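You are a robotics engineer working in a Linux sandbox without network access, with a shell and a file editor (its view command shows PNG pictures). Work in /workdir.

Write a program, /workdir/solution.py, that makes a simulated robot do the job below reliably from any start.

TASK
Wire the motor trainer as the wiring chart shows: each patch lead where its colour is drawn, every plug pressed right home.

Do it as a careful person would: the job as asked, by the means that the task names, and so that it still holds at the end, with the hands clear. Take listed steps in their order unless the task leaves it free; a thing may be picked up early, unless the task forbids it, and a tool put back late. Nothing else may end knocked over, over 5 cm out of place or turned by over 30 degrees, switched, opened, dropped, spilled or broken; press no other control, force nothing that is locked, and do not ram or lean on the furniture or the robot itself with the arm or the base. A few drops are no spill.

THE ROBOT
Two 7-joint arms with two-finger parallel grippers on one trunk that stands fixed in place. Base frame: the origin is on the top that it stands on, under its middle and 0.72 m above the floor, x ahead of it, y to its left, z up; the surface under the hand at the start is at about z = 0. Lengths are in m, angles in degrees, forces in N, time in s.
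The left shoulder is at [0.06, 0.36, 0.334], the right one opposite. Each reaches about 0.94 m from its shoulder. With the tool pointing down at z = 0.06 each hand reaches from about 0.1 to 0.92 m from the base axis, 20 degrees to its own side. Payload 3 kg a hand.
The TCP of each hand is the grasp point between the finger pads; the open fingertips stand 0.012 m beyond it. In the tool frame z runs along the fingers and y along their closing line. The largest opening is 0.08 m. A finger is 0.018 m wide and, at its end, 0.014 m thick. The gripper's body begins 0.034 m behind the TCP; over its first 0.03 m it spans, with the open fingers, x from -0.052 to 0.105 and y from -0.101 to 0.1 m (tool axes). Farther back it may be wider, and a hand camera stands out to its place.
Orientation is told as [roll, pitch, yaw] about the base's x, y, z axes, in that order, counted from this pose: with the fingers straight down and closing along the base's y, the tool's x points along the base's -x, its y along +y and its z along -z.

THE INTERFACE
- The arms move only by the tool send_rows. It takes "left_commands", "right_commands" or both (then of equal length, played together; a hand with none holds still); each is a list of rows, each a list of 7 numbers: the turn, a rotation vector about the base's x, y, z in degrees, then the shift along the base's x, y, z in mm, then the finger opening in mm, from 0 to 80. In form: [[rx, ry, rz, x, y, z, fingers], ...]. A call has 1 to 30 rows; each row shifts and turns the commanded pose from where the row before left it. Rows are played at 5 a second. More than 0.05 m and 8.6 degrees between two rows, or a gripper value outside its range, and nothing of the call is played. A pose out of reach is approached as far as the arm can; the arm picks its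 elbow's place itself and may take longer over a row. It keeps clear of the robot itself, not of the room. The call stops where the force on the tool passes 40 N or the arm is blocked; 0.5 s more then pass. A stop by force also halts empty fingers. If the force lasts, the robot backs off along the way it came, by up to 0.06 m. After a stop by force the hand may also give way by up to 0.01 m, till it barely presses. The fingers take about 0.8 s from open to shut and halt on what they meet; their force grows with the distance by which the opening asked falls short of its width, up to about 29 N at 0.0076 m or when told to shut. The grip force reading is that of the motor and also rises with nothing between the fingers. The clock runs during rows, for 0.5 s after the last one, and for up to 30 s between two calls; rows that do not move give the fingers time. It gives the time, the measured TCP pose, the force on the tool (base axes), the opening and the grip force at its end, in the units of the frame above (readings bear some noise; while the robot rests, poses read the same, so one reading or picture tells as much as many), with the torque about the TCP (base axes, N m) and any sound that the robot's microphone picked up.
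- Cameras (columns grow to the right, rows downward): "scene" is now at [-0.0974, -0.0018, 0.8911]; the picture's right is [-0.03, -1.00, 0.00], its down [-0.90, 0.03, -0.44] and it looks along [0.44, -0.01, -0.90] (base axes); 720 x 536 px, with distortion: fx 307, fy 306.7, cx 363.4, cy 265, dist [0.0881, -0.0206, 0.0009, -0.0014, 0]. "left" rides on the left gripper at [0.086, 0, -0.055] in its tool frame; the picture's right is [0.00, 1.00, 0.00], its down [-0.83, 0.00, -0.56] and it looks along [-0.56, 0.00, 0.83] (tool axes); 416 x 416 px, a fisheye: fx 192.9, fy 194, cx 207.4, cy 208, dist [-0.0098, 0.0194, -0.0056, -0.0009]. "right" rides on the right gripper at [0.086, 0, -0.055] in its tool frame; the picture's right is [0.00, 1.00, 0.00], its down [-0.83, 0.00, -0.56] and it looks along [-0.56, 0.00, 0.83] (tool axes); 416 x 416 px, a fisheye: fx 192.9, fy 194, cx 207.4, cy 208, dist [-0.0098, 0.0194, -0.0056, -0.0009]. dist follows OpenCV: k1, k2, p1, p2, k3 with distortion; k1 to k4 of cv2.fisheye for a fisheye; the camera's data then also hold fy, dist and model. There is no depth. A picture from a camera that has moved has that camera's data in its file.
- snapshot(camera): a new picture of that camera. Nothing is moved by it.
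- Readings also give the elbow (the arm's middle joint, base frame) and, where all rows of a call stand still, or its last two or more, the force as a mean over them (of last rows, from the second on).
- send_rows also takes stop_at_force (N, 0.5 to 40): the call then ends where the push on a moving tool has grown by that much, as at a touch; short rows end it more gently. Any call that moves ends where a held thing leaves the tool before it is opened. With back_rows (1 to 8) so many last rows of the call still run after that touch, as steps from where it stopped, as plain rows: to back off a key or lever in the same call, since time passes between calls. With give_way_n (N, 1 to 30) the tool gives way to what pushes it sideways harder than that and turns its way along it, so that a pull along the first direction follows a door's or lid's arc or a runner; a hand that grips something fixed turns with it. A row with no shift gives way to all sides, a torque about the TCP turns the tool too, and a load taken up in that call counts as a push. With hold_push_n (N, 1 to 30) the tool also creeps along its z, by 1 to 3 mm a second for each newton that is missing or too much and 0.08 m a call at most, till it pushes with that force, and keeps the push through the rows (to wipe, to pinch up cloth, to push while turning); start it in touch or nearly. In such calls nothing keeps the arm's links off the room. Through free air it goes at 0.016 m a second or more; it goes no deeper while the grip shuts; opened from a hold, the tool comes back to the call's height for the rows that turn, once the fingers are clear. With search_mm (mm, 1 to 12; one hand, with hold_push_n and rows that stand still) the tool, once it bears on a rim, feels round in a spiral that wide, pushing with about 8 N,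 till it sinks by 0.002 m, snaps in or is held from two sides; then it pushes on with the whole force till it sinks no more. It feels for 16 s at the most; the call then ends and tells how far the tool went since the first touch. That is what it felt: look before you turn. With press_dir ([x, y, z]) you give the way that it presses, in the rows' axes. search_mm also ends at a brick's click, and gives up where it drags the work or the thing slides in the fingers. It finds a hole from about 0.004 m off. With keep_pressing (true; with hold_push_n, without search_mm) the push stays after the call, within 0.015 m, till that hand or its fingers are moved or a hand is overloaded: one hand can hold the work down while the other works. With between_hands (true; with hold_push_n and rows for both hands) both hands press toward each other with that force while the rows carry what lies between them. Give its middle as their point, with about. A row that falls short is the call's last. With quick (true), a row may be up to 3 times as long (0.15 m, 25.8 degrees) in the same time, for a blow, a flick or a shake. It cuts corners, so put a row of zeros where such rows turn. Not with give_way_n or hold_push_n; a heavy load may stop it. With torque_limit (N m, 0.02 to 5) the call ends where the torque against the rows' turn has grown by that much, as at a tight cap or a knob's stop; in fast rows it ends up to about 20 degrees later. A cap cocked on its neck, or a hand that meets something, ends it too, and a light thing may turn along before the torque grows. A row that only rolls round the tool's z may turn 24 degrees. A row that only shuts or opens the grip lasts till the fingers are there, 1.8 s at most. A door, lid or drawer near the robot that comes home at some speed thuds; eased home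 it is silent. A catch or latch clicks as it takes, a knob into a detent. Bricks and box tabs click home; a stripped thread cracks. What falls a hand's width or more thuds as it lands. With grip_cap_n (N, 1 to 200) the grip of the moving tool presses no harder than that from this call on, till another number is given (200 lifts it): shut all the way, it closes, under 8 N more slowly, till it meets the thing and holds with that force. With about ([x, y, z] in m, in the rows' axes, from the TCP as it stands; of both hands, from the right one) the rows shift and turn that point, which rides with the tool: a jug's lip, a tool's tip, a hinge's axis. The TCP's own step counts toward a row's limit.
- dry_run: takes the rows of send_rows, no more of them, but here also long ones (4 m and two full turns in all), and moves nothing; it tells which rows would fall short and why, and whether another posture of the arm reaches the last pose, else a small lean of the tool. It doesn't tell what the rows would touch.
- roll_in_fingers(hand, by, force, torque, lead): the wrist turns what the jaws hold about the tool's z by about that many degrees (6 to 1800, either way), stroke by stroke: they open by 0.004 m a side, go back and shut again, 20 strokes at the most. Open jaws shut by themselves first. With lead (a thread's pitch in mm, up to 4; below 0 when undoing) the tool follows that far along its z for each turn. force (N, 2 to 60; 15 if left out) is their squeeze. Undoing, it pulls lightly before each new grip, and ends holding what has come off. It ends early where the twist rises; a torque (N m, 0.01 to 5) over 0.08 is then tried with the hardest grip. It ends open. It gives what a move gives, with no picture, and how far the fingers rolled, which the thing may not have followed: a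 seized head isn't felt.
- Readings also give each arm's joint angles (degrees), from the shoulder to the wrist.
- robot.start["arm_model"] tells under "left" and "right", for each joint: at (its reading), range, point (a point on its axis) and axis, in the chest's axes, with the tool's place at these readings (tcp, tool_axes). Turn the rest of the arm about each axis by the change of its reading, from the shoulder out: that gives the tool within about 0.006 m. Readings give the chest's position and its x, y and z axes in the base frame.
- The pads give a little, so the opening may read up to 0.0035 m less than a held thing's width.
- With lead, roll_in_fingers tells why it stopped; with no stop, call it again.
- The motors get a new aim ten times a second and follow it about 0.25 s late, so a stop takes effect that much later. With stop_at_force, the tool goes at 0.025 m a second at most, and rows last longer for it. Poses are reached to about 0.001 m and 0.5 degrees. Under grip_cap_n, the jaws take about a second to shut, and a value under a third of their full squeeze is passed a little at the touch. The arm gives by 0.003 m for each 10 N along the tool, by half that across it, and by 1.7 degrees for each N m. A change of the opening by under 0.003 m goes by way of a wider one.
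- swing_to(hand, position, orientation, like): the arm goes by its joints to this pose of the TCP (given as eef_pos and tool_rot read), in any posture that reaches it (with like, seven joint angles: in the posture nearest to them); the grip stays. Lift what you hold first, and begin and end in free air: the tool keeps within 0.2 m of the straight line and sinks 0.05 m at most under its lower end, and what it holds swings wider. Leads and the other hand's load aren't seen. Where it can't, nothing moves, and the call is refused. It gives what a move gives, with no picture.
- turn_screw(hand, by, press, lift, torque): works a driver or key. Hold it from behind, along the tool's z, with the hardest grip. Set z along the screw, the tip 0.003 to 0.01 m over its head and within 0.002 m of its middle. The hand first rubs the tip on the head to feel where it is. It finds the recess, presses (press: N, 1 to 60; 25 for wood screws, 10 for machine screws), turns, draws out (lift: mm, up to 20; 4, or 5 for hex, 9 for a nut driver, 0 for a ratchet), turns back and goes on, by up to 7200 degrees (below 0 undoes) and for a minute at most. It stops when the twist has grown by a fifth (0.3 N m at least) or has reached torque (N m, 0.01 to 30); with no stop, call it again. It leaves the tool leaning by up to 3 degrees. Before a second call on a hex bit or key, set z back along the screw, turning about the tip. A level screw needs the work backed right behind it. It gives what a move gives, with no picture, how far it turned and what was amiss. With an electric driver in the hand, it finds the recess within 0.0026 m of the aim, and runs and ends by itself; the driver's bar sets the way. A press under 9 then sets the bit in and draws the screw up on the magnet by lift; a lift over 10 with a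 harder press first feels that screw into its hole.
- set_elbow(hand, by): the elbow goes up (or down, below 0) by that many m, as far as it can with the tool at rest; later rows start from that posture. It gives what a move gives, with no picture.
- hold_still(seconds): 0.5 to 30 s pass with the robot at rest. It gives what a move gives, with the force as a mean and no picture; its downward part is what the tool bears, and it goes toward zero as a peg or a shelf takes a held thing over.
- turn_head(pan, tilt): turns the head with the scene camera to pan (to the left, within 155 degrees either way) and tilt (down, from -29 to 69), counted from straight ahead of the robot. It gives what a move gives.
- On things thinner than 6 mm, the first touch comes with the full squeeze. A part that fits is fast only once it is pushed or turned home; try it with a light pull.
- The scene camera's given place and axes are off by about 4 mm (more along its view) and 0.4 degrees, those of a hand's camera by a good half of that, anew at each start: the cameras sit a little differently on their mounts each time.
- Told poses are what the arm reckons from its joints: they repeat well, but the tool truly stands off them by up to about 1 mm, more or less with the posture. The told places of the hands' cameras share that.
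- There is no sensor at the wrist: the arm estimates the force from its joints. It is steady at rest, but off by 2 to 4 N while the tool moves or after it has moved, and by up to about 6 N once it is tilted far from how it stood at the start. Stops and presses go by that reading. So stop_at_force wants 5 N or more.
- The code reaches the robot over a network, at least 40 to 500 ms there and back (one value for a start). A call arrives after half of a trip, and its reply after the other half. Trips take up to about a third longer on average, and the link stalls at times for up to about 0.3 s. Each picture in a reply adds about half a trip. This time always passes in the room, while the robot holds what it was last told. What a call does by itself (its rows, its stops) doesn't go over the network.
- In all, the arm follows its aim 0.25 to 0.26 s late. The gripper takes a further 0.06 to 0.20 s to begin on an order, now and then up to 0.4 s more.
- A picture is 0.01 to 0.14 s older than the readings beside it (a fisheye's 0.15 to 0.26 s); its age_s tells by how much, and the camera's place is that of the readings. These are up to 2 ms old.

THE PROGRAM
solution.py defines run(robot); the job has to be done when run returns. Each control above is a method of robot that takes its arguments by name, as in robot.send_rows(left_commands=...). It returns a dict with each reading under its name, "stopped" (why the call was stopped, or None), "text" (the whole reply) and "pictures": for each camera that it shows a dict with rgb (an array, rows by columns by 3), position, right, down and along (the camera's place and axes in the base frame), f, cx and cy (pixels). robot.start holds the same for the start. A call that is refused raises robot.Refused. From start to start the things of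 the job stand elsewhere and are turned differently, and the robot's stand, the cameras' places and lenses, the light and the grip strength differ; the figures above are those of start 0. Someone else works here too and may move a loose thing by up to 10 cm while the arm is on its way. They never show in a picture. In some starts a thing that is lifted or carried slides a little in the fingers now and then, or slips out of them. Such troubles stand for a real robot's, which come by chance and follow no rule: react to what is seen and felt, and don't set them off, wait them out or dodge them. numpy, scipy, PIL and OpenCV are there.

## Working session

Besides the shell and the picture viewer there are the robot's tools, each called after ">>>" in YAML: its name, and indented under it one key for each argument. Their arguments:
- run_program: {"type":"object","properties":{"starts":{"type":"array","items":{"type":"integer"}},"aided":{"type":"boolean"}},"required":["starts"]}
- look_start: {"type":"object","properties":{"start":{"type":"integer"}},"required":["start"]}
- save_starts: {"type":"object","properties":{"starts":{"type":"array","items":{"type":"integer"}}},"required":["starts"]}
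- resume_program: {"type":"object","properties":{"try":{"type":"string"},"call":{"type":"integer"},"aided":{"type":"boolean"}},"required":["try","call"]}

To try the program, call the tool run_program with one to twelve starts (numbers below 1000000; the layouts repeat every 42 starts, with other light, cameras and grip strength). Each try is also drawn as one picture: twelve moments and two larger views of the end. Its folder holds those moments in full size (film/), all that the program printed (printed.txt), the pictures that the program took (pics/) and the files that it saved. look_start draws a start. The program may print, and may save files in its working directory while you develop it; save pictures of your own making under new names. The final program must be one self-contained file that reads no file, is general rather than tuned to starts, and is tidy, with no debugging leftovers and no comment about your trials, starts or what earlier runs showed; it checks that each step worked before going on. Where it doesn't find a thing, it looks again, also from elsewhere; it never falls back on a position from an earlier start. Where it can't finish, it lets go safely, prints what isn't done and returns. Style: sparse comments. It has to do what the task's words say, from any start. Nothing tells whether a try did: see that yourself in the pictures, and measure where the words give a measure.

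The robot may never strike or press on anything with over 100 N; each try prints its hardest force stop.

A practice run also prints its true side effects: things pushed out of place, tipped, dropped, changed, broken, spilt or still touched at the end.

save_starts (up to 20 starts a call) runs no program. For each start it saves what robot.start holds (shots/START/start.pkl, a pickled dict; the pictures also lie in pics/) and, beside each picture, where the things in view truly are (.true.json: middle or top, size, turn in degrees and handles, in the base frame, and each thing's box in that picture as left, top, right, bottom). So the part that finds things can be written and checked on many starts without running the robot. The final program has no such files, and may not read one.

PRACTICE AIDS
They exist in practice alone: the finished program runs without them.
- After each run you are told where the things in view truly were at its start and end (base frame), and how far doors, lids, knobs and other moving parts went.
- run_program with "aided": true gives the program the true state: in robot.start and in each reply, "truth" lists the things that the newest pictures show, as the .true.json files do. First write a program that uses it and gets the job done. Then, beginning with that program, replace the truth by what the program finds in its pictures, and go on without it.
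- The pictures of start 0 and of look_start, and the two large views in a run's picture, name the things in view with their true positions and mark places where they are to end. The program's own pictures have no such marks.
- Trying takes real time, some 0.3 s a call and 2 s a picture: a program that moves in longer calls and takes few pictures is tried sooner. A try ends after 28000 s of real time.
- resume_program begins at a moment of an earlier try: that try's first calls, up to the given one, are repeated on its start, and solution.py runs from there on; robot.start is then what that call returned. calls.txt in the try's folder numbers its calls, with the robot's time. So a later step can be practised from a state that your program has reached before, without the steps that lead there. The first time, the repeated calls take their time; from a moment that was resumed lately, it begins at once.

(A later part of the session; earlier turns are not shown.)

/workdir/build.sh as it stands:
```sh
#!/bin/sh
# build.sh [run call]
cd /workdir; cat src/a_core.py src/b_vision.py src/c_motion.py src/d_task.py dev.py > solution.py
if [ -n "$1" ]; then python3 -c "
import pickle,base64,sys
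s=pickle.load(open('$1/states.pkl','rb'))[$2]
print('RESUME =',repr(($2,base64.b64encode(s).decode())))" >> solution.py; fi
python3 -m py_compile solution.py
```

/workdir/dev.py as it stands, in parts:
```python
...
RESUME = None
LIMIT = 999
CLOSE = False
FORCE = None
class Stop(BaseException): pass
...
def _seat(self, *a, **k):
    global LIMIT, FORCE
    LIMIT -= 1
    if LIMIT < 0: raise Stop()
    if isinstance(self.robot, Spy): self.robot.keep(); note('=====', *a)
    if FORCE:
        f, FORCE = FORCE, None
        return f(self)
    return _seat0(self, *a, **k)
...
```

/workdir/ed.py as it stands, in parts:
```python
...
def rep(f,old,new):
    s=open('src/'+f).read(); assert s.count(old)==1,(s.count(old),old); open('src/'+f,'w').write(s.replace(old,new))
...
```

```bash
cd /workdir && sed -n 1,430p src/d_task.py
```

```text
PARKED = np.radians([25, -20, -90, 103, -18, 82, 0])
HOLD = 0.021
TABLE = flat_grid(np.arange(0.04, 0.62, 0.0015), np.arange(-0.44, 0.52, 0.0015), 0.003)
Grasp = namedtuple("Grasp", "cost hand q p R gap down plug")


def holding(held, face, pin, side):
    """The tool pose that puts a held plug at (face, pin), with the fingers closing along `side`."""
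    R = frame(pin, side) @ frame(held.pin, Y).T
    return face - R @ held.face, R


def moved(plug, p, R):
    return Plug(p + R @ plug.face, R @ plug.pin, plug.score)


def relative(plug, p, R):
    return Plug((plug.face - p) @ R, plug.pin @ R, plug.score)


def finger_corners(gap):
    return np.array([(x, s * y, 0.012) for x in (-0.009, 0.009) for s in (-1, 1) for y in (gap / 2, gap / 2 + 0.014)])


UPRIGHT = Plug(HOLD * Z, Z)


class Job(Mover):
    def __init__(self, robot):
        super().__init__(robot)
        self.cameras = {name: Camera() for name in ("scene", *HANDS)}
        self.wiring = {}
        self.trainer_for = {}
        self.loose = {colour: [] for colour in COLOURS}
        self.strewn = {colour: np.zeros(TABLE.shape[:2], bool) for colour in COLOURS}
        self.views = []
        self.held = {}
        self.width = {}
        self.missed = []
        self.touched = {colour: set() for colour in COLOURS}
        self.tangled = {colour: set() for colour in COLOURS}
        self.tries = dict.fromkeys(COLOURS, 0)

    # Looking

    def view_of(self, picture, name):
        arms = [self.arms[h].spheres(self.joints(h)[None], self.gap(h)) for h in HANDS]
        robot = np.concatenate([centres[0] for centres, _ in arms]), np.concatenate([radii for _, radii in arms])
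        return View(picture, self.cameras[name], robot).survey(self.room)

    def look(self, name):
        return self.view_of(self.robot.snapshot(camera=name)["pictures"][name], name)

    def parked(self, hand):
        return norm(self.pose(hand)[0] - self.arms[hand].fk(PARKED[None])[0][0]) < 0.02

    def park(self, hand):
        if not self.parked(hand):
            self.swing(hand, PARKED, floor=0.2)

    def look_from(self, hand, q):
        self.park(OTHER[hand])
        self.swing(hand, q, floor=0.17)
        self.settle(hand)
        return self.look(hand)

    def viewpoint(self, target, away=0.24, along=-Z, earlier=()):
        """A hand and a posture from which its camera sees the target well, and not as it was seen before."""
        poses, costs = [], []
        for _ in range(300):
            sight = unit(along + np.r_[self.rng.normal(size=2) * 0.35, 0])
            R = frame(sight, heading(self.rng.uniform(0, 360))) @ turn(Y, self.rng.uniform(0, 28))
            eye = target - away * sight
            if self.room.distance(target + np.linspace(0.2, 1, 10)[:, None] * (eye - target)).min() > 0.003:
                repeat = max([0] + [1 - norm(unit(target - view.position) - sight) / 0.5 for view in earlier])
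                poses.append((eye - R @ [0.086, 0, -0.055], R))
                costs.append(8 * (1 - sight @ unit(along)) + 2 * (1 + R[2, 2]) + 0.4 * R[0, 0] + 3 * repeat)
        order = np.argsort(costs)
        for batch in (order[:10], order[10:40], order[40:120]):
            best = (np.inf, None, None)
            for hand in HANDS if len(batch) else ():
                Q, cost = self.postures(hand, [poses[i] for i in batch], other=PARKED)
                cost += np.array(costs)[batch] + 0.5 * self.parked(hand)
                if cost.min() < best[0]:
                    best = (cost.min(), hand, Q[cost.argmin()])
            if best[1]:
                return best[1:]
        raise Trouble("no place to look from")

    def study(self):
        """Finds the trainer and the chart, reads the chart and measures the cameras on the sockets."""
        room = self.room
        view = self.view_of(self.robot.start["pictures"]["scene"], "scene")
        for head in (None, None, (0, 60), (10, 52), (-10, 66)):
            room.trainer = find_trainer(view)
            if room.trainer is not None:
                learn_white(view, room)
            room.chart = find_chart(view)
            if self.parked("left") and room.trainer is not None and room.chart is not None:
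                self.wiring = read_chart(view.survey(room), room.chart)
                if self.wiring:
                    break
            for hand in HANDS:
                if room.chart is None:
                    self.shift(hand, Z * max(0.36 - self.pose(hand)[0][2], 0))
                self.park(hand)
            if head:
                self.now = self.robot.turn_head(pan=head[0], tilt=head[1])
            view = self.look("scene")
        else:
            raise Trouble("the trainer or its chart could not be made out")
        for hand in HANDS:
            self.measure_camera(hand)
        room.trainer = np.mean(list(self.trainer_for.values()), 0)
        for colour in COLOURS:
            self.loose[colour] = []
        for side in (1, -1):
            self.views = self.views[-1:]
            self.survey(room.on_trainer((-0.06, 0.23 * side), 0), away=0.27)
            for colour in COLOURS:
                if len(self.loose[colour]) < 2:
                    self.loose[colour] += self.search(colour, self.loose[colour])

    def measure_camera(self, hand):
        side = 1 if hand == "left" else -1
        views = []
        for yaw, pitch, height in ((0, 20, 0.17), (-60 * side, 20, 0.15), (0, 0, 0.15), (80 * side, 20, 0.15),
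                                   (30, 10, 0.2), (-30, 10, 0.2), (0, 25, 0.14)):
            poses = []
            for change in (0, 15, -15, 30, -30):
                R = turn(Z, self.room.trainer[2] + yaw + change) @ turn(Y, pitch) @ DOWN
                for back in (0.01 + 0.002 * (20 - pitch), -0.02):
                    poses.append((self.room.on_trainer((0, 0), height) - back * unit(R[:, 0] * [1, 1, 0]), R))
            Q, cost = self.postures(hand, poses, other=PARKED)
            cost += 0.15 * np.arange(len(poses))
            if np.isfinite(cost.min()):
                views.append(self.look_from(hand, Q[cost.argmin()]))
            if len(views) >= 4:
                seen = find_trainer(views[0])
                pose = calibrate(views, self.room.trainer if seen is None else seen)
                if pose is not None:
                    self.room.trainer = self.trainer_for[hand] = pose
                    learn_white(views[0], self.room)
                    self.views = [views[0].survey(self.room)]
                    return
        raise Trouble(f"the {hand} camera does not show the sockets")

    def survey(self, target, **options):
        view = self.look_from(*self.viewpoint(target, earlier=self.views, **options))
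        self.views = self.views[-2:] + [view]
        self.note_cords(view)

    def note_cords(self, view):
        """Marks where on the table each colour lies."""
        near = norm(TABLE - view.position) < 0.36
        near[near] = view.sees(TABLE[near]) & (self.room.trainer_distance(TABLE[near]) > 0.003)
        for colour in COLOURS:
            marks = np.zeros(near.shape, np.uint8)
            marks[near] = view.read(view.likeness(colour), TABLE[near]) > (0.1 if colour == "black" else -0.3)
            _, parts, stats, _ = cv2.connectedComponentsWithStats(marks)
            lead = stats[:, cv2.CC_STAT_AREA] > (70 if colour == "black" else 8)
            lead[parts[cv2.distanceTransform(marks, cv2.DIST_L2, 3) > 7]] = False
            self.strewn[colour][near] = (lead[parts] & (marks > 0))[near]

    def inspect(self):
        """Looks at the sockets from three sides and notes which hold their plugs. Returns those that stand proud."""
        views, proud = [], []
        for along in ((0.25, -0.75, -1), (0.7, 0, -1), (0.25, 0.75, -1)):
            with suppress(Trouble):
                place = self.viewpoint(self.room.on_trainer((0, 0)), 0.24, np.array(along), views)
                views.append(self.look_from(*place))
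        heights, self.popped = np.arange(0, 0.014, 0.001), False
        for colour, names in self.wiring.items():
            for name in names:
                socket = self.room.socket(name)
                clues = [(v, v.likeness(colour)) for v in views if unit(v.position - socket)[2] < 0.93]
                if clues:
                    total, most = plug_evidence(clues, socket + heights[:, None] * Z, np.tile(-Z, (len(heights), 1)))
                    fit = total / (most + 0.2)
                    note(name, colour, round(fit.max(), 2), fit.argmax(), round(most[0], 2))
                    if fit.max() < -0.1:
                        self.room.filled.pop(name, None)
                    elif fit.max() > 0.25:
                        self.room.filled[name] = colour
                        if fit.max() > fit[:4].max() + 0.06:
                            proud.append(name)
        self.views = views
        return proud

    def seated(self, colour):
        return [name for name in self.wiring[colour] if name in self.room.filled]

    def cord_length(self, colour):
        return max(CORD, 2.25 * norm(np.subtract(*(SOCKETS[name] for name in self.wiring[colour]))))

    def hanging(self, colour):
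        """The height at which a lead is carried with its other plug hanging clear of everything."""
        return self.cord_length(colour) + 0.17

    def search(self, colour, known=()):
        seated = [Plug(self.room.socket(name), -Z) for name in self.seated(colour)]
        known = [*known, *seated]

        def within(P):
            ok = (P[:, 1] > -0.42) & (P[:, 0] > 0.02) & (norm(P[:, :2] - self.room.trainer[:2]) < 0.6)
            for plug in known:
                ok &= norm(P - plug.middle) < self.cord_length(colour) + 0.06
            return ok

        return find_plugs(self.views, colour, self.room, within, 2 - len(known), known)

    def locate(self, colour):
        """Looks for a lead's loose plugs, first where they were last seen and then all round."""
        seated = self.seated(colour)
        places = [self.room.on_trainer(xy, z) for xy, z in (
            ((-0.03, 0.22), 0), ((-0.03, -0.22), 0), ((0, 0), 0.04), ((-0.17, 0), 0), ((0.08, 0.2), 0),
            ((0.08, -0.2), 0), ((-0.12, 0.35), 0), ((-0.1, -0.33), 0))]
        marks = TABLE[self.strewn[colour]]
        if self.loose[colour]:
            last = np.mean([plug.middle for plug in self.loose[colour]], 0) * [1, 1, 0]
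        else:
            last = np.median(marks, 0) if len(marks) else places[0]
        if seated:
            socket = self.room.socket(seated[0]) * [1, 1, 0]
            last = socket + unit(last - socket) * min(norm(last - socket), 0.85 * self.cord_length(colour))
        found = []
        for target in [last, last] + sorted(places, key=lambda place: norm(place - last)):
            if found:
                target = found[0].middle
            try:
                self.survey(target)
            except Trouble:
                continue
            before, found = found, self.search(colour)
            if len(found) + len(seated) == 2 or (found and before):
                break
        self.loose[colour] = found
        return found

    def overlaid(self, colour):
        """How much the cords of other loose leads lie across this one."""
        under = self.strewn[colour]
        gaps = np.zeros_like(under)
        for angle in np.radians(np.arange(0, 180, 15)):
            ends = [np.round(n * np.array([np.cos(angle), np.sin(angle)])).astype(int) for n in (4, 7)]
            gaps |= np.all([np.roll(under, s * end, (0, 1)) for end in ends for s in (1, -1)], 0)
        return sum((gaps & ~under & self.strewn[c]).sum() for c in COLOURS if c != colour and not self.seated(c))

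    def crossing(self, colour):
        """The loose leads that touch this one."""
        near = cv2.dilate(self.strewn[colour].astype(np.uint8), np.ones((7, 7), np.uint8)) > 0
        return {c for c in COLOURS if c != colour and not self.seated(c) and (near & self.strewn[c]).sum() > 2}

    # Picking up

    def grasp_poses(self, colour, plug, towing):
        """Ways to take a plug from the side that leave room for the fingers, with their costs."""
        u = plug.pin
        if not towing and u[2] < -0.4 and min(plug.at(PIN)[2], self.room.trainer_distance(plug.at(PIN))) < 0.012:
            return []
        downward = frame(u, -Z if abs(u[2]) < 0.97 else X)[:, 0]
        rolls = [0] if plug.at(0.01)[2] < 0.009 else [0, 15, -15, 35, -35, 60, -60, 90, -90]
        if towing:
            styles = list(product((1, -1), (0, -12, -24, -36, 12, 24, 36, 48)))
        else:
            styles = [(1, lean) for lean in (0, -10, -20, -32, 6, 12, 20)] + [(-1, lean) for lean in (-8, -18, -32)]
        rows = []
        for roll, (way, lean), bite in product(rolls, styles, (0.007, 0.0054, 0.0044, 0.0036, 0.003)):
            down = turn(u, roll) @ downward
            c, s = np.cos(np.radians(lean)), np.sin(np.radians(lean))
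            R = frame(c * down + s * u, way * u)
            lowest = plug.face + (bite - 0.012 * c - 0.009 * abs(s)) * down
            spots = [(0.003 + 0.009 * c - 0.012 * s + (bite + RADIUS) * max(s / c, 0), (0.022, 0.015, 0.01))]
            spots += [(along - 0.009 * s, (0.024, 0.017)) for along in (-0.006, -0.02) if towing]
            cost = abs(lean) / 25 + abs(roll) / 60 + (0.007 - bite) * 100 + (0 if towing or way > 0 else 0.5)
            rows += [(cost + (gaps[0] - gap) * 50 + 0.4 * (towing and along > 0), lowest + along * u, R, gap, down)
                     for along, gaps in spots for gap in gaps]
        others = [other.at(np.arange(0.012, -0.03, -0.004)) for plugs in self.loose.values() for other in plugs
                  if 0.006 < norm(other.middle - plug.middle) < 0.1]
        others = np.concatenate(others + [np.full((1, 3), 9.0)])
        cords = TABLE[np.any([self.strewn[c] for c in COLOURS if c != colour and not self.seated(c)]
                             + [np.zeros_like(self.strewn[colour])], 0)]
        cords = cords[norm(cords - plug.face) < 0.06]
        shapes = {gap: (hand_spheres(gap)[FINGERS], finger_corners(gap)) for gap in {row[3] for row in rows}}
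        cost, p, R, gap = (np.array([row[i] for row in rows]) for i in range(4))
        balls, corners = (np.array([shapes[g][i] for g in gap]) for i in range(2))
        P, tips = (p[:, None] + a[..., :3] @ np.swapaxes(R, 1, 2) for a in (balls, corners))
        floor = np.minimum(tips[..., 2], self.room.trainer_distance(tips)).min(1)
        free = (self.room.distance(P) - balls[..., 3]).min(1)
        beside = (norm(P[:, :, None] - others).min(2) - balls[..., 3] - RADIUS).min(1)
        local = np.abs((cords - p[:, None]) @ R)
        caught = ((local[..., 0] < 0.01) & (local[..., 1] < gap[:, None] / 2 + 0.014) & (local[..., 2] < 0.014)).sum(1)
        cost += np.maximum(0.003 - beside, 0) * 200 + 2 * ramp(caught, 2, 12)
        for point in self.missed:
            cost += 2.5 * (norm(p - point) < 0.009)
        cost[(floor < 0.0007) | (free < 0.0012) | (beside < -0.001)] = np.inf
        best = {}
        for i in np.argsort(cost)[:np.isfinite(cost).sum()]:
            best.setdefault(R[i].tobytes(), (cost[i], *rows[i][1:]))
        return list(best.values())

    def plan_grasp(self, colour, plug, hands, towing=False):
        options = self.grasp_poses(colour, plug, towing)[:24]
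        best = None
        for hand in hands if options else ():
            Q, costs = self.postures(hand, [o[1:3] for o in options], gap=0.022, other=PARKED)
            costs += [o[0] for o in options]
            for i in np.argsort(costs)[:np.isfinite(costs).sum()]:
                _, p, R, gap, down = options[i]
                q = self.follow(hand, Q[i], p - 0.06 * down, R)
                if q is not None and self.clearance(hand, q[None], gap, PARKED)[0] > 0.003:
                    if best is None or costs[i] < best.cost:
                        best = Grasp(costs[i], hand, q, p, R, gap, down, plug)
                    break
        return best

    def aim_at(self, colour, grasp, towing):
        """Takes a last look from just above the plug and corrects the grasp."""
        hand = grasp.hand
        for _ in range(3):
            self.go_above(grasp)
            self.settle(hand)
            view = self.look(hand)
            clues = [(v, v.likeness(colour)) for v in self.views[-2:] + [view]]
            plug = fit_plug(clues, grasp.plug, self.room)
            total, most = plug_evidence(clues[-1:], plug.face[None], plug.pin[None])
            if total[0] < 0.45 * max(most[0], 0.5):
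                self.views = [view]
                self.loose[colour] = self.search(colour)
                if not self.loose[colour]:
                    raise Trouble(f"the {colour} plug is not where it was")
                plug = min(self.loose[colour], key=lambda p: norm(p.face - grasp.plug.face))
            self.loose[colour] = [p for p in self.loose[colour] if norm(p.middle - plug.middle) > 0.01] + [plug]
            before, grasp = grasp, self.plan_grasp(colour, plug, [hand], towing)
            if grasp is None:
                self.missed.append(before.p)
                raise Trouble(f"no room to take the {colour} plug")
            if norm(grasp.p - before.p) < 0.015 and np.abs(grasp.q - before.q)[3:].max() < 0.5:
                return grasp
        raise Trouble(f"the {colour} plug could not be made out")

    def go_above(self, grasp):
        self.park(OTHER[grasp.hand])
        if abs(self.opening[grasp.hand] - grasp.gap) > 0.001:
            self.grip(grasp.hand, grasp.gap)
        self.swing(grasp.hand, grasp.q, floor=0.15)

    def pick(self, colour, grasp, height, by_cord=False):
        hand, plug = grasp.hand, grasp.plug
        self.views = []
        self.missed.append(grasp.p)
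        self.line(hand, grasp.p - 0.022 * grasp.down, grasp.R, grasp.gap)
        if self.line(hand, grasp.p, stop_at_force=7):
            if norm(self.pose(hand)[0] - grasp.p) > 0.002:
                raise Trouble(f"the fingers met something beside the {colour} plug")
            self.shift(hand, -0.0007 * grasp.down)
        width = self.width[hand] = self.grip(hand, 0)
        held = relative(plug, *self.pose(hand))
        by_pin = held.face @ held.pin < -0.005
        least, most = (0.001, 0.0052) if by_cord else (0.0022, 0.0052) if by_pin else (0.008, 0.0135)
        if not least < width < most:
            raise Trouble(f"the {colour} plug was missed")
        self.missed.pop()
        self.loose[colour] = [other for other in self.loose[colour] if other is not plug]
        self.held[hand] = Plug(held.face * [1, 0, 1], unit(held.pin * [1, 0, 1]))
        self.shift(hand, -0.04 * grasp.down)
        self.rise(hand, height)
        self.check_hold(hand)

    def drag_by_cord(self, colour):
        """Draws a lead whose plugs cannot be taken to a better place."""
        marks = TABLE[self.strewn[colour]]
        target = np.median(marks, 0) if len(marks) > 60 else self.room.on_trainer((0, 0))
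        self.views = []
        for _ in range(3):
            self.survey(target, away=0.22)
        grasps = [self.plan_grasp(colour, piece, HANDS) for piece in find_cord(self.views, colour, self.room, self.rng)]
        if not any(grasps):
            raise Trouble(f"the {colour} lead cannot be taken anywhere")
        grasp = min(filter(None, grasps), key=lambda grasp: grasp.cost)
        self.go_above(grasp)
        self.pick(colour, grasp, 0.16, by_cord=True)
        self.loose[colour] = []
        self.put_down(colour, grasp.hand)

    def check_hold(self, hand):
        if self.gap(hand) < 0.001:
            del self.held[hand]
            raise Trouble("a plug slipped out of the fingers")
        if abs(self.gap(hand) - self.width[hand]) > 0.002:
            raise Trouble("a plug slid in the fingers")

    # Laying down

    def tether(self, colour):
        """The point that the far end of the cord is tied to, and how far from it a hand may go."""
        if self.seated(colour):
            return dict(anchor=self.room.socket(self.seated(colour)[0]) + 0.045 * Z,
                        reach=self.cord_length(colour) - 0.04)
        return {}

    def good_places(self, colour, places, ahead=0.03):
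        """Of pairs of a cost and a lying plug, yields the plugs that are clear of things and easy to take."""
        cords = np.any([self.strewn[c] for c in COLOURS if c != colour], 0)
        free = cv2.distanceTransform((~cords).astype(np.uint8), cv2.DIST_L2, 3) * 0.0015
        ranked = []
        for cost, plug in places:
            P = plug.at(np.arange(ahead, -0.05, -0.01))
            if (P[:, :2] > (0.12, -0.41)).all() and (P[:, :2] < (0.55, 0.45)).all() and self.room.distance(P).min() > 0.03:
                i, j = np.round((P - TABLE[0, 0])[:, :2] / 0.0015).astype(int).T
                ranked.append((cost + 3 * ramp(free[i, j], 0.035, 0.005).mean(), plug))
        ranked = sorted(ranked, key=lambda pair: pair[0])
        for first in range(0, 70, 10):
            grasps = [(cost, self.plan_grasp(colour, plug, HANDS)) for cost, plug in ranked[first:first + 10]]
            rated = [(cost + 0.5 * grasp.cost, grasp.plug) for cost, grasp in grasps if grasp]
            yield from (plug for _, plug in sorted(rated, key=lambda pair: pair[0]))

    def put_down(self, colour, hand):
        """Lays the held plug where it is easy to take by its pin."""
        held, tether = self.held[hand], self.tether(colour)
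        here = moved(held, *self.pose(hand))
        root = tether["anchor"] if tether else self.loose[colour][0].at(-BODY) if self.loose[colour] else here.at(-0.15)
        places = []
        for _ in range(500):
            way = heading(self.rng.uniform(0, 360))
            away = self.rng.uniform(0.1, self.cord_length(colour) - (0.06 if tether else -0.12))
            face, bend = root * [1, 1, 0] + away * way + RADIUS * Z, self.rng.uniform(-60, 60)
            plug = Plug(face, turn(Z, bend) @ way)
```

```bash
cd /workdir && sed -n 431,860p src/d_task.py
```

```text
            cramped = ramp(norm((face - self.arms[hand].points[1])[:2]), 0.38, 0.28)
            places.append((4 * norm(face - here.face) + (bend / 60) ** 2 + 0.3 * norm(plug.pin - here.pin) + cramped, plug))
        for place in self.good_places(colour, places):
            side = np.cross(Z, place.pin)
            poses = [holding(held, place.face, turn(side, dip) @ place.pin, sign * side)
                     for dip in sorted(range(-90, 91, 15), key=abs) for sign in (1, -1)]
            p, R = next((pose for pose in poses if pose[1][2, 2] < -0.8), min(poses, key=lambda pose: pose[1][2, 2]))
            ends = np.r_[finger_corners(0.02), held.at(np.array([PIN, 0, -BODY]))] @ R.T + p
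            p = p + Z * (0.002 - (ends[:, 2] - np.r_[[0] * 8, 0.002, RADIUS, RADIUS]).min())
            (q,), (cost,) = self.postures(hand, [(p, R)], gap=0.02, other=PARKED)
            height = max(self.pose(hand)[0][2] * (not tether), 0.12)
            descent = [(p + t * (height - p[2]) * Z, R) for t in (1, 0.75, 0.5, 0.25, 0)]
            q = self.lead_in(hand, descent, q, gap=0.02) if np.isfinite(cost) else None
            if q is not None and self.route(hand, q, floor=height - 0.05, **tether):
                self.swing(hand, q, floor=height - 0.05, **tether)
                self.line(hand, p + 0.015 * Z, R)
                self.line(hand, p, stop_at_force=7)
                self.loose[colour].append(place)
                self.let_go(hand, 0.14)
                return
        raise Trouble(f"no place to lay the {colour} plug")

    def trail(self, colour, hand, socket):
        """Lets the hanging plug down beside the trainer and draws it straight on the way to the socket."""
        target, length = self.room.socket(socket) * [1, 1, 0], self.cord_length(colour)
        places = []
        for yaw, away in product(range(0, 360, 10), (0.19, 0.21, 0.23)):
            plug = Plug(target + away * heading(yaw) + RADIUS * Z, heading(yaw))
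            way = target + SOCKET_TOP * Z + np.arange(0.01, 0.15, 0.02)[:, None] * plug.pin
            crowded = sum(ramp(norm(self.room.socket(name) - way).min(), 0.04, 0.015)
                          for name in NAMES if name != socket)
            near = ramp(self.room.trainer_distance(plug.at(-BODY - CONE)), 0.1, 0.04)
            if self.room.distance(plug.at(0.09)) > 0.03 and -0.4 < plug.at(0.07)[1] < 0.45:
                places.append((10 * (away - 0.19) + 1.5 * near + crowded, plug))
        for place in self.good_places(colour, places, ahead=0.07):
            away = norm((place.face - target)[:2])
            low = np.sqrt(max((length - 0.04) ** 2 - away ** 2, 0.125 ** 2))
            steps = ((away + 0.065, self.hanging(colour)), (away + 0.065, length + 0.05), (away + 0.04, length - 0.06),
                     (away - 0.08, low), (0, low), (0, 0.136))
            for R, q in self.plan_insertion(hand, socket, place.pin):
                points = [target + d * place.pin + z * Z for d, z in steps]
                q = self.lead_in(hand, [(p, R) for p in points], q)
                if q is not None and self.route(hand, q, self.hanging(colour) - 0.06):
                    self.swing(hand, q, floor=self.hanging(colour) - 0.06)
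                    self.check_hold(hand)
                    self.through(hand, points[1:], step=0.018)
                    self.loose[colour] = [place]
                    return R
        raise Trouble(f"no room to let the {colour} lead down")

    # Handing over

    def taking_way(self, plug, R, roll):
        """Poses that lead to the body of a plug held by the tool R: to look, to close in, to grip.

        The hand comes slantwise, with its camera uppermost, so that the cord runs out
        between the fingers at the back and is not folded against the plug.
        """
        poses = []
        for angle, back, over in ((90 * np.sign(roll), 0.065, 0.015), (roll, 0.06, 0.027), (roll, 0, 0)):
            tool = frame(plug.pin, turn(plug.pin, angle) @ R[:, 2])
            poses.append((plug.at(-HOLD - back) + over * tool[:, 0], tool))
        return poses

    def taking_roll(self, giver):
        """The turn about the plug that leaves room between the hands."""
        own, other, rooms = hand_spheres(0.004), hand_spheres(0.026), {}
        for roll in (135, 150):
            p, R = self.taking_way(self.held[giver], np.eye(3), roll)[-1]
            apart = norm((p + other[:, :3] @ R.T)[:, None] - own[:, :3]) - other[:, 3:] - own[:, 3]
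            rooms[roll] = min(apart[~FINGERS].min(), apart[:, ~FINGERS].min(), 0.012)
        return max(rooms, key=rooms.get)

    def plan_meeting(self, colour, giver):
        """Postures in which the giver shows the plug's rear end to the other hand."""
        taker, rng, tether = OTHER[giver], self.rng, self.tether(colour)
        length, held, roll = self.cord_length(colour), self.held[giver], self.taking_roll(giver)
        dip = 44 + 0.5 * np.degrees(np.arcsin(held.pin[2]))
        floor = 0.12 if tether else self.hanging(colour) - 0.08
        for _ in range(6):
            options = []
            while len(options) < 200:
                if tether:
                    face = tether["anchor"] + rng.uniform((-0.08, -0.14, 0.06), (0.16, 0.14, 0.15))
                else:
                    face = self.room.on_trainer((0, 0), floor + 0.06) + rng.uniform((0, -0.08, 0), (0.09, 0.08, 0.04))
                way = turn(Z, (90 if giver == "left" else -90) + rng.uniform(-45, 45))
                way = way @ turn(Y, dip + rng.uniform(-13, 13)) @ turn(X, rng.uniform(-30, 30))
                plug = Plug(face, way[:, 0])
                if tether and norm(plug.at(-0.07) - tether["anchor"]) > length - 0.09:
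                    continue
                give = min((holding(held, face, plug.pin, s * way[:, 1]) for s in (1, -1)), key=lambda pose: pose[1][2, 2])
                sign = rng.choice((1, -1))
                takes = self.taking_way(plug, give[1], sign * roll)[::-1]
                fall = unit(tether["anchor"] - plug.at(-0.06)) - Z if tether else -Z
                cost = 5 * (1 + frame(plug.pin, fall)[:, 0] @ takes[0][1][:, 0])
                for hand, (p, R) in ((giver, give), (taker, takes[0])):
                    wrist = p - 0.3 * R[:, 2]
                    cost += 15 * max(0.38 - norm(wrist - self.arms[hand].points[1]), 0) + 1 + R[2, 2]
                    cost += 20 * max(0.12 - self.room.distance(np.array([wrist, p - 0.07 * R[:, 2]])).min(), 0)
                options.append((cost, give, takes, sign))
            options = sorted(options, key=lambda option: option[0])[:45]
            Q, cost = self.postures(giver, [o[1] for o in options], other=PARKED)
            Q2, cost2 = self.postures(taker, [o[2][0] for o in options], gap=0.026, other=False)
            cost += cost2 + [0.5 * o[0] for o in options]
            for i in np.argsort(cost)[:np.isfinite(cost).sum()]:
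                _, (p, R), takes, sign = options[i]
                path, back = self.trace(taker, Q2[i], takes[1:]), self.follow(giver, Q[i], p - 0.06 * R[:, 2], R)
                if path is not None and back is not None and self.clearance(taker, path, 0.026, Q[i], True).min() > 0.008:
                    if self.route(giver, Q[i], floor, **tether):
                        return Q[i], floor, path[-1], sign * roll
        raise Trouble("no place for the hands to meet")

    def see_in_hand(self, view, colour, hand):
        """Where the plug sits in a hand that holds its pin. The pads keep it in the tool's middle plane."""
        held, (p, R) = self.held[hand], self.pose(hand)
        view.dark[:] = 0
        clues, across = [(view, view.likeness(colour))], np.cross(held.pin, Y)

        def unpack(x):
            U = np.cos(x[:, 2:]) * held.pin + np.sin(x[:, 2:]) * across
            return p + (held.at(0.01) + (x[:, :1] - 0.01) * U + x[:, 1:2] * np.cross(U, Y)) @ R.T, U @ R.T

        for spread in np.array([(0.003, 0.003, 0.25), (0.004, 0.005, 1.2)]):
            def score(x, blur):
                return plug_evidence(clues, *unpack(x), blur)[0] - 0.01 * ((x / spread) ** 2).sum(1)

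            x, _ = climb(lambda x: score(x, 0.002), np.zeros(3), spread, 6, 300)
            x, _ = climb(lambda x: score(x, 0), x, (0.001, 0.001, 0.08), 7, 80)
            F, U = unpack(x[None])
            total, most = plug_evidence(clues, F, U)
            note("in hand", x, total[0] / max(most[0], 0.3))
            if total[0] > 0.35 * max(most[0], 0.3):
                self.held[hand] = relative(Plug(F[0], U[0]), p, R)
                if abs(x[2]) > 0.45:
                    raise Trouble(f"the {colour} plug has turned in the fingers")
                return Plug(F[0], U[0])
        raise Trouble(f"the {colour} plug is not to be seen in the hand")

    def hand_over(self, colour, giver):
        taker = OTHER[giver]
        q, floor, ready, roll = self.plan_meeting(colour, giver)
        self.swing(giver, q, floor=floor, **self.tether(colour))
        self.check_hold(giver)
        self.grip(taker, 0.026)
        self.swing(taker, ready, floor=0.17)
        self.settle(taker)
        self.check_hold(giver)
        plug = self.see_in_hand(self.look(taker), colour, giver)
        note("roll", roll)
        _, (near, R), (p, _) = self.taking_way(plug, self.pose(giver)[1], roll)
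        self.line(taker, near, R)
        self.line(taker, (near + p) / 2)
        if self.line(taker, p, stop_at_force=8):
            raise Trouble("the hands met something")
        self.width[taker] = self.grip(taker, 0)
        if not 0.009 < self.width[taker] < 0.0128:
            raise Trouble(f"the {colour} plug was not taken over")
        self.held[taker] = UPRIGHT
        del self.held[giver]
        self.grip(giver, 0.022)
        self.shift(giver, -0.06 * self.aim[giver][1][:, 2])
        self.park(giver)
        self.check_hold(taker)

    # Plugging in

    def plan_insertion(self, hand, socket, cord=np.zeros(3)):
        """Turns of the tool that suit a socket, best first, each with the posture high over it."""
        poses = [holding(UPRIGHT, self.room.socket(socket), -Z, heading(yaw)) for yaw in range(0, 360, 15)]
        Q, cost = self.postures(hand, poses, gap=0.02, other=PARKED, skip=socket)
        cost += [1.5 * R[:, 0] @ cord for _, R in poses]
        plans = [(poses[i][1], self.follow(hand, Q[i], poses[i][0] + 0.08 * Z, poses[i][1]))
                 for i in np.argsort(cost)[:min(np.isfinite(cost).sum(), 6)]]
        return [plan for plan in plans if plan[1] is not None]

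    def room_to_feel(self, socket, points, R):
        """Whether the fingers keep clear of other plugs with the TCP at these points."""
        fingers = hand_spheres(0.011)[FINGERS]
        return (self.room.distance(points[:, None] + fingers[:, :3] @ R.T, socket) - fingers[:, 3]).min(1) > 0.002

    def feel_home(self, hand, socket, R):
        """Where the TCP stands when the held plug is right home. The pin feels that height on the bare face."""
        home = self.home(hand, socket, R)
        self.line(hand, home + (PIN + 0.012) * Z, R, rest=1)
        view = self.look(hand)
        _, saturation, value = view.shade()
        ring = np.array([heading(angle) for angle in range(0, 360, 20)])
        spots = self.room.socket(socket) + 0.014 * ring[:, None] + 0.005 * ring
        bare = view.read(value - 2 * saturation, spots).min(1)
        bare += 3 * self.room_to_feel(socket, home + PIN * Z + 0.014 * ring, R)
        heights = []
        for _ in range(2):
            way = ring[bare.argmax()]
            bare -= ring @ way > 0.5
            self.line(hand, home + 0.014 * way + (PIN + 0.012) * Z)
            if not self.shift(hand, -0.022 * Z, step=0.0015, stop_at_force=6):
                raise Trouble("the held plug does not reach the trainer")
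            heights.append(self.pose(hand)[0][2] - PIN_FELT)
            self.shift(hand, 0.008 * Z)
        note("felt", np.array(heights) - home[2])
        if abs(min(heights) - home[2]) > 0.0055:
            raise Trouble("the plug has shifted in the fingers")
        return np.r_[home[:2], min(heights)]

    def press(self, hand, home):
        """Presses down until the plug bears, feeling for the hole if need be. Tells whether it went right home."""
        self.line(hand, home + (PIN + 0.005) * Z)
        self.line(hand, home - 0.011 * Z, stop_at_force=15)
        heard = self.now["text"]
        note("short", self.pose(hand)[0] - home, "snap" in heard)
        if self.pose(hand)[0][2] > home[2] + 0.01:
            self.send(hand, [[0] * 7] * 3, hold_push_n=14, search_mm=5, press_dir=[0, 0, -1])
            self.aim[hand] = self.pose(hand)
            heard += self.now["text"]
            note("short", self.pose(hand)[0] - home, "snap" in heard)
        if 0.0006 < self.pose(hand)[0][2] - home[2] < 0.01:
            self.line(hand, np.r_[self.pose(hand)[0][:2], home[2] - 0.011], stop_at_force=15)
            heard += self.now["text"]
            note("short", self.pose(hand)[0] - home, "snap" in heard)
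        if "snap" in heard and self.pose(hand)[0][2] < home[2] + 0.0012:
            return True
        self.pull(hand, np.r_[self.pose(hand)[0][:2], home[2] + PIN + 0.003])
        return False

    def pull(self, hand, p):
        """Draws the held plug out of its socket; the pop that this makes is no cause for alarm."""
        popped = self.popped
        self.line(hand, p, step=0.006)
        self.popped = popped

    def sweep(self, hand, socket, home, radius):
        """Draws the held plug's pin round a socket to push cords off it."""
        over, R = home + PIN * Z, self.aim[hand][1]
        points = [over]
        for angle in range(0, 600, 20):
            ray = over + np.linspace(0, radius * min(angle / 200, 1), 12)[:, None] * heading(angle)
            points.append(ray[max(np.cumprod(self.room_to_feel(socket, ray, R)).sum() - 1, 0)])
        self.through(hand, [*points, over + 0.003 * Z], step=0.008)

    def home(self, hand, socket, R):
        """Where the TCP stands when the plug that it holds is right home."""
        face = place_layout(self.trainer_for[hand])[NAMES.index(socket)]
        return np.r_[face[:2], SOCKET_TOP] - R @ UPRIGHT.face

    def go_over(self, hand, socket, cord=np.zeros(3), **limits):
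        for R, q in self.plan_insertion(hand, socket, cord):
            if self.route(hand, q, **limits):
                self.swing(hand, q, **limits)
                return R
        raise Trouble(f"no room over socket {socket}")

    def insert(self, colour, hand, socket):
        """Plugs in the held plug. Where a cord keeps it from going home, that is swept aside."""
        limits = dict(floor=0.12, **self.tether(colour))
        if self.seated(colour):
            R = self.go_over(hand, socket, unit(limits["anchor"] - self.room.socket(socket)), **limits)
        else:
            R = self.trail(colour, hand, socket)
        for _ in range(3):
            self.check_hold(hand)
            home = self.feel_home(hand, socket, R)
            for radius in (0, 0.018, 0.03):
                self.check_hold(hand)
                if radius:
                    self.sweep(hand, socket, home, radius)
                    self.look(hand)
                if self.press(hand, home):
                    self.room.filled[socket] = colour
                    self.tries[colour] = 0
                    return self.let_go(hand, self.loop_height(colour), aside=0.03 * R[:, 0])
            self.rise(hand, 0.15)
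            R = self.go_over(hand, socket, R[:, 0], **limits)
        raise Trouble(f"the {colour} plug did not go into socket {socket}")

    def plug_anew(self, socket):
        """Pulls a plug out and puts it in again. If the lead's other plug is loose, it comes to lie elsewhere."""
        colour = self.room.filled[socket]
        hands = [hand for hand in HANDS[::1 if SOCKETS[socket][1] > 0 else -1] if self.plan_insertion(hand, socket)]
        if not hands:
            raise Trouble(f"no room over socket {socket}")
        hand = hands[0]
        self.park(OTHER[hand])
        self.grip(hand, 0.02)
        home = self.home(hand, socket, self.go_over(hand, socket, floor=0.17))
        self.line(hand, home + 0.04 * Z)
        self.line(hand, home + 0.002 * Z, stop_at_force=8)
        self.width[hand] = self.grip(hand, 0)
        if self.width[hand] < 0.006:
            del self.room.filled[socket]
        if not 0.009 < self.width[hand] < 0.0135:
            raise Trouble(f"the plug in socket {socket} was missed")
        self.pull(hand, self.pose(hand)[0] + 0.03 * Z)
        del self.room.filled[socket]
        self.held[hand], self.loose[colour] = UPRIGHT, []
        self.rise(hand, 0.13 if self.seated(colour) else self.hanging(colour))
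        self.insert(colour, hand, socket)

    def loop_height(self, colour):
        """The height over which the fingers cannot catch in a plugged lead."""
        return 0.13 + self.cord_length(colour) / 2

    def let_go(self, hand, height, aside=np.zeros(3)):
        self.held.pop(hand, None)
        self.aim[hand] = self.pose(hand)
        self.grip(hand, 0.02)
        self.shift(hand, 0.025 * Z)
        if aside.any() and self.way_is_free(hand, 0.035 * Z + aside):
            self.shift(hand, 0.035 * Z + aside)
        self.rise(hand, height)
        self.settle(hand)
        self.views = [self.look(hand)]

    # The whole job

    def seat_plug(self, colour):
        plugs, seated = self.locate(colour), self.seated(colour)
        note(colour, [(p.face, p.pin, round(p.score, 2)) for p in plugs], self.crossing(colour))
        if not seated:
            self.touched[colour] = self.crossing(colour)
        self.tangled[colour] = self.crossing(colour) & self.touched[colour] if seated else set()
        if self.waiting(colour):
            return
        free = [name for name in self.wiring[colour] if name not in self.room.filled]
        options = []
        for plug in plugs:
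            socket = min(free, key=lambda name: norm(self.room.socket(name) - plug.face) - 3 * abs(SOCKETS[name][1]))
            grasp = self.plan_grasp(colour, plug, [hand for hand in HANDS if self.plan_insertion(OTHER[hand], socket)])
            options += [(grasp.cost, grasp, socket)] if grasp else []
        if min([np.inf] + [option[0] for option in options]) > 3:
            grasps = [self.plan_grasp(colour, plug, HANDS, towing=True) for plug in plugs]
            options += [(grasp.cost + 2, grasp, None) for grasp in grasps if grasp]
        cost, grasp, socket = min(options, key=lambda option: option[0], default=(np.inf, None, None))
        note("cost", cost, socket)
        self.tries[colour] += 1
        if grasp is None or self.tries[colour] % 4 == 0 or (seated and cost > 7):
            return self.plug_anew(seated[0]) if seated else self.drag_by_cord(colour)
        grasp = self.aim_at(colour, grasp, towing=socket is None)
        self.pick(colour, grasp, 0.11 if seated or socket is None else self.hanging(colour))
        if socket is None:
            return self.put_down(colour, grasp.hand)
        self.hand_over(colour, grasp.hand)
        self.insert(colour, OTHER[grasp.hand], socket)

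    def waiting(self, colour):
        """Whether a loose lead hangs on this half-plugged one. Closing the loop now would trap it."""
        return bool(self.seated(colour)) and any(not self.seated(c) and self.tries[c] < 6 for c in self.tangled[colour])

    def withdraw(self, hand):
        """Opens a hand, backs it away and parks it, as far as that can be done."""
        self.held.pop(hand, None)
        if self.parked(hand):
            return
        self.aim[hand] = p, R = self.pose(hand)
        if self.opening[hand] == 0:
            self.grip(hand, self.gap(hand) + 0.008)
        for way in (-R[:, 2], Z - R[:, 2], Z):
            q = self.follow(hand, self.joints(hand), p + 0.05 * unit(way), R)
            if q is not None and np.diff(self.clearance(hand, np.array([self.joints(hand), q])))[0] > -0.002:
                with suppress(Trouble):
                    self.shift(hand, 0.05 * unit(way))
                break
        for height in (0.26, 0.33, 0.4):
            with suppress(Trouble):
                self.rise(hand, height)
                return self.park(hand)
        with suppress(Trouble):
            self.shift(hand, Z * max(0.4 - self.pose(hand)[0][2], 0))
        with suppress(Trouble):
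            self.hop(hand, PARKED)

    def recover(self, colour):
        """Frees the hands after a step has failed."""
        for hand in sorted(HANDS, key=lambda h: h in self.held):
            if hand in self.held and self.gap(hand) > 0.001:
                self.aim[hand] = self.pose(hand)
                with suppress(Trouble):
                    self.put_down(colour, hand)
            self.withdraw(hand)
        self.views = []

    def urgency(self, colour):
        """Lower for the lead that should be seen to sooner."""
        if self.seated(colour):
            return 5 if self.waiting(colour) else 0.3 * self.tries[colour] - 1
        places = [plug.face for plug in self.loose[colour]]
        away = self.room.trainer_distance(np.array(places)).mean() if places else 0.5
        wanted = any(self.waiting(c) and colour in self.tangled[c] for c in COLOURS)
        covered = 0.5 * ramp(self.overlaid(colour), 3, 12)
        return away + covered + 2 * self.cord_length(colour) + 0.15 * self.tries[colour] - wanted

    def attempt(self, colour, step, *arguments):
        try:
            step(*arguments)
        except Trouble as trouble:
            print(trouble)
            self.recover(colour)

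    def work(self):
        self.study()
        note(self.wiring, self.room.trainer, self.room.chart, {c: len(p) for c, p in self.loose.items()})
        redone, checked = set(), False
        for _ in range(70):
            if self.popped:
                self.inspect()
            todo = [colour for colour in COLOURS if len(self.seated(colour)) < 2 and self.tries[colour] < 10]
            if todo:
                note({c: (int(self.overlaid(c)), self.crossing(c), round(float(self.urgency(c)), 2)) for c in todo})
                colour, checked = min(todo, key=self.urgency), False
                self.attempt(colour, self.seat_plug, colour)
            elif checked:
                break
            else:
                proud = [name for name in self.inspect() if name not in redone]
                for name in proud:
                    self.attempt(self.room.filled[name], self.plug_anew, name)
                redone, checked = redone | set(proud), not proud
        for hand in HANDS:
            self.withdraw(hand)
        self.look("scene")
        for colour, names in self.wiring.items():
            if len(self.seated(colour)) < 2:
                print(f"Not done: the {colour} lead does not join {names[0]} and {names[1]}.")


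def run(robot):
    Job(robot).work()
```

```bash
cd /workdir && cat ed.py tr.sh lg.py t17.py off.py && python3 - <<'E'
from ed import *
rep('dev.py', """    if LIMIT < 0: raise Stop()
""", """    if LIMIT < 0 or self.now.get('clock', 0) > CAP: raise Stop()
""")
rep('dev.py', "LIMIT = 999\n", "LIMIT = 999\nCAP = 2200\n")
E
./build.sh && echo "LIMIT=4" >> solution.py && tail -3 solution.py
```

```text
# helper: replace a whole method / text in src files
import re
def rep(f,old,new):
    s=open('src/'+f).read(); assert s.count(old)==1,(s.count(old),old); open('src/'+f,'w').write(s.replace(old,new))
def method(f,name,new):
    s=open('src/'+f).read(); m=re.search(r'^( *)def %s\('%name,s,re.M); ind=m.group(1)
    e=re.compile(r'\n\n+(?= {0,%d}\S)'%len(ind)).search(s,m.end()); end=e.start()+1 if e else len(s)
    new=new.strip('\n')+'\n' if new.strip() else ''
    if not new: end=e.end()
    open('src/'+f,'w').write(s[:m.start()]+new+s[end:])
#!/bin/sh
# tr.sh RUN from to : compact trace
awk -v a=${2:-0} -v b=${3:-99999} '{n=substr($1,2)+0; if (substr($1,1,1)!="[" || (n>=a && n<=b)) print}' $1/trace.txt | grep -v -e 'settle' -e '>park>' -e '^  ' -e "^\[[^]]*\] {" | sed -e 's/ [0-9]*r\]/]/' -e 's/    */ /g' -e 's/array//g' -e 's/stopped in row.*hand): //' | cut -c1-${4:-170}
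# lg.py "run:n1,n2.. run2:n.." ncols scale : first snapshot at or after each call number
import sys,pickle,numpy as np
from grid import *
ims=[];lb=[]
for part in sys.argv[1].split():
    run,ns=part.split(':'); L=pickle.load(open('runs/'+run.replace('_','_start')+'/log.pkl','rb'))
    for n in ns.split(','):
        t,c,r=next((l for l in L if l[2]['n']>=int(n)),L[-1])[:3]; im=r['pictures'][c]['rgb'][...,::-1]
        if c=='scene': im=cv2.resize(im[60:340,220:500],(416,416),interpolation=cv2.INTER_CUBIC)
        ims.append(im); lb.append(f"{run} {r['n']} {t} {c[0]}")
grid(ims,int(sys.argv[2]) if len(sys.argv)>2 else 4,'v/a.png',float(sys.argv[3]) if len(sys.argv)>3 else 1,lb)
# table of take-overs: t17.py 025 [starts]
import re,sys,glob
rows=[]
for f in sorted(glob.glob('runs/%s_start*/trace.txt'%sys.argv[1])):
    s=f.split('start')[1].split('/')[0]; cur=None; col=None; seen={}
    for l in open(f):
        m=re.match(r'\[(\d+) ',l)
        if not m: continue
        n=int(m[1])
        if '=====' in l: col=l.split()[-1]; cur=None
        if 'pick>grip' in l: pg=re.search(r'gap (\S+)',l)[1]
        if 'in hand' in l:
            v=[float(a) for a in re.findall(r'-?\d+\.\d*(?:e-?\d+)?',l.split('in hand')[1])]
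            if not cur or cur['n']!=n:
                seen[col]=seen.get(col,0)+1
                cur=dict(s=s,n=n,col=col,k=seen[col],pg=pg,gap=None,felt=[],short=[],tr='',roll='',second=False); rows.append(cur)
            cur['x']=v
        if not cur: continue
        if ' roll ' in l: cur['roll']=l.split()[-1]
        if 'hand_over>grip' in l and cur['gap'] is None: cur['gap']=float(re.search(r'gap (\S+)',l)[1])
        if 'insert>go_over' in l and not cur['felt']: cur['second']=True
        if ' felt ' in l: cur['felt'].append([round(float(a)*1000,1) for a in re.findall(r'-?\d+\.\d*',l.split('felt')[1])])
        if ' short ' in l and 'rows' not in l and 'F [' not in l: cur['short'].append(round(float(re.findall(r'-?\d+\.\d*',l.split('short')[1])[2])*1000,1))
        if 'TROUBLE' in l and not cur['tr']: cur['tr']=l.split('TROUBLE')[1].strip()[:30]
good=lambda r:r['gap'] and not r['tr'] and r['felt'] and abs(min(r['felt'][0]))<3 and len(r['short'])<=2 and r['gap']<0.0118
print(len(rows),'take-overs; clean',sum(bool(good(r)) for r in rows),'second',sum(r['second'] for r in rows),'clean second',sum(bool(good(r)) for r in rows if r['second']))
for r in rows:
    if not good(r) and (r['k']<=3 or len(sys.argv)>2): print(r['s'],r['n'],r['col'],r['k'],'2nd' if r['second'] else '',r['pg'],[round(a*1000,1) for a in r['x'][:2]],round(r['x'][2],2),round(r['x'][3],2),r['roll'],r['gap'],r['felt'][:1],r['short'][:6],r['tr'])
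import numpy as np
g=[r for r in rows if good(r)]
print('x',np.percentile([r['x'][0]*1000 for r in g],[0,10,50,90,100]).round(1),'felt',np.percentile([min(r['felt'][0]) for r in g],[0,10,50,90,100]),'short',np.percentile([r['short'][-1] for r in g],[0,10,50,90,100]),'first press direct',np.mean([r['short'][0]<3 for r in g]).round(2),'gap',np.percentile([r['gap'] for r in g],[0,10,50,90,100]))
# offline access to a logged run: from off import *; job,view=at('runs/X',snap_index)
import pickle,numpy as np
exec(''.join(open('/workdir/'+f).read() for f in ('src/a_core.py','src/b_vision.py','src/c_motion.py','src/d_task.py','dev.py')))
note=lambda *a:print(*a)
np.set_printoptions(precision=4,suppress=True,linewidth=200,legacy='1.25')
_c={}
def load(run):
    if run not in _c: _c[run]=pickle.load(open(run+'/log.pkl','rb')),pickle.load(open(run+'/states.pkl','rb'))
    return _c[run]
def state(run,n):
    j=revive(load(run)[1][n]); j.robot=None; return j
def at(run,i):
    t,c,r=load(run)[0][i]; j=state(run,r['n']); return j,j.view_of(r['pictures'][c],c)
_st=state
def state(run,n):
    j=_st(run,n)
    j.__dict__.setdefault('barred',{h:[] for h in HANDS})
    return j
        import traceback; spy.note(traceback.format_exc()); print(traceback.format_exc()[-300:])
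    spy.save()
LIMIT=4Traceback (most recent call last):
  File "<stdin>", line 2, in <module>
  File "/workdir/ed.py", line 4, in rep
    s=open('src/'+f).read(); assert s.count(old)==1,(s.count(old),old); open('src/'+f,'w').write(s.replace(old,new))
      ~~~~^^^^^^^^^^
FileNotFoundError: [Errno 2] No such file or directory: 'src/dev.py'
```

```bash
cd /workdir && python3 - <<'E'
from ed import *
rep('../dev.py', """    if LIMIT < 0: raise Stop()
""", """    if LIMIT < 0 or self.now.get('clock', 0) > CAP: raise Stop()
""")
rep('../dev.py', "LIMIT = 999\n", "LIMIT = 999\nCAP = 2200\n")
E
sed -i 's/^    spy.save()$/    spy.save()/' dev.py; tail -c 30 dev.py | od -c | tail -3; echo >> dev.py; ./build.sh && echo "LIMIT=4" >> solution.py && tail -3 solution.py
```

```text
0000000   _   e   x   c   (   )   [   -   3   0   0   :   ]   )  \n    
0000020               s   p   y   .   s   a   v   e   (   )  \n
0000036
    spy.save()

LIMIT=4
```

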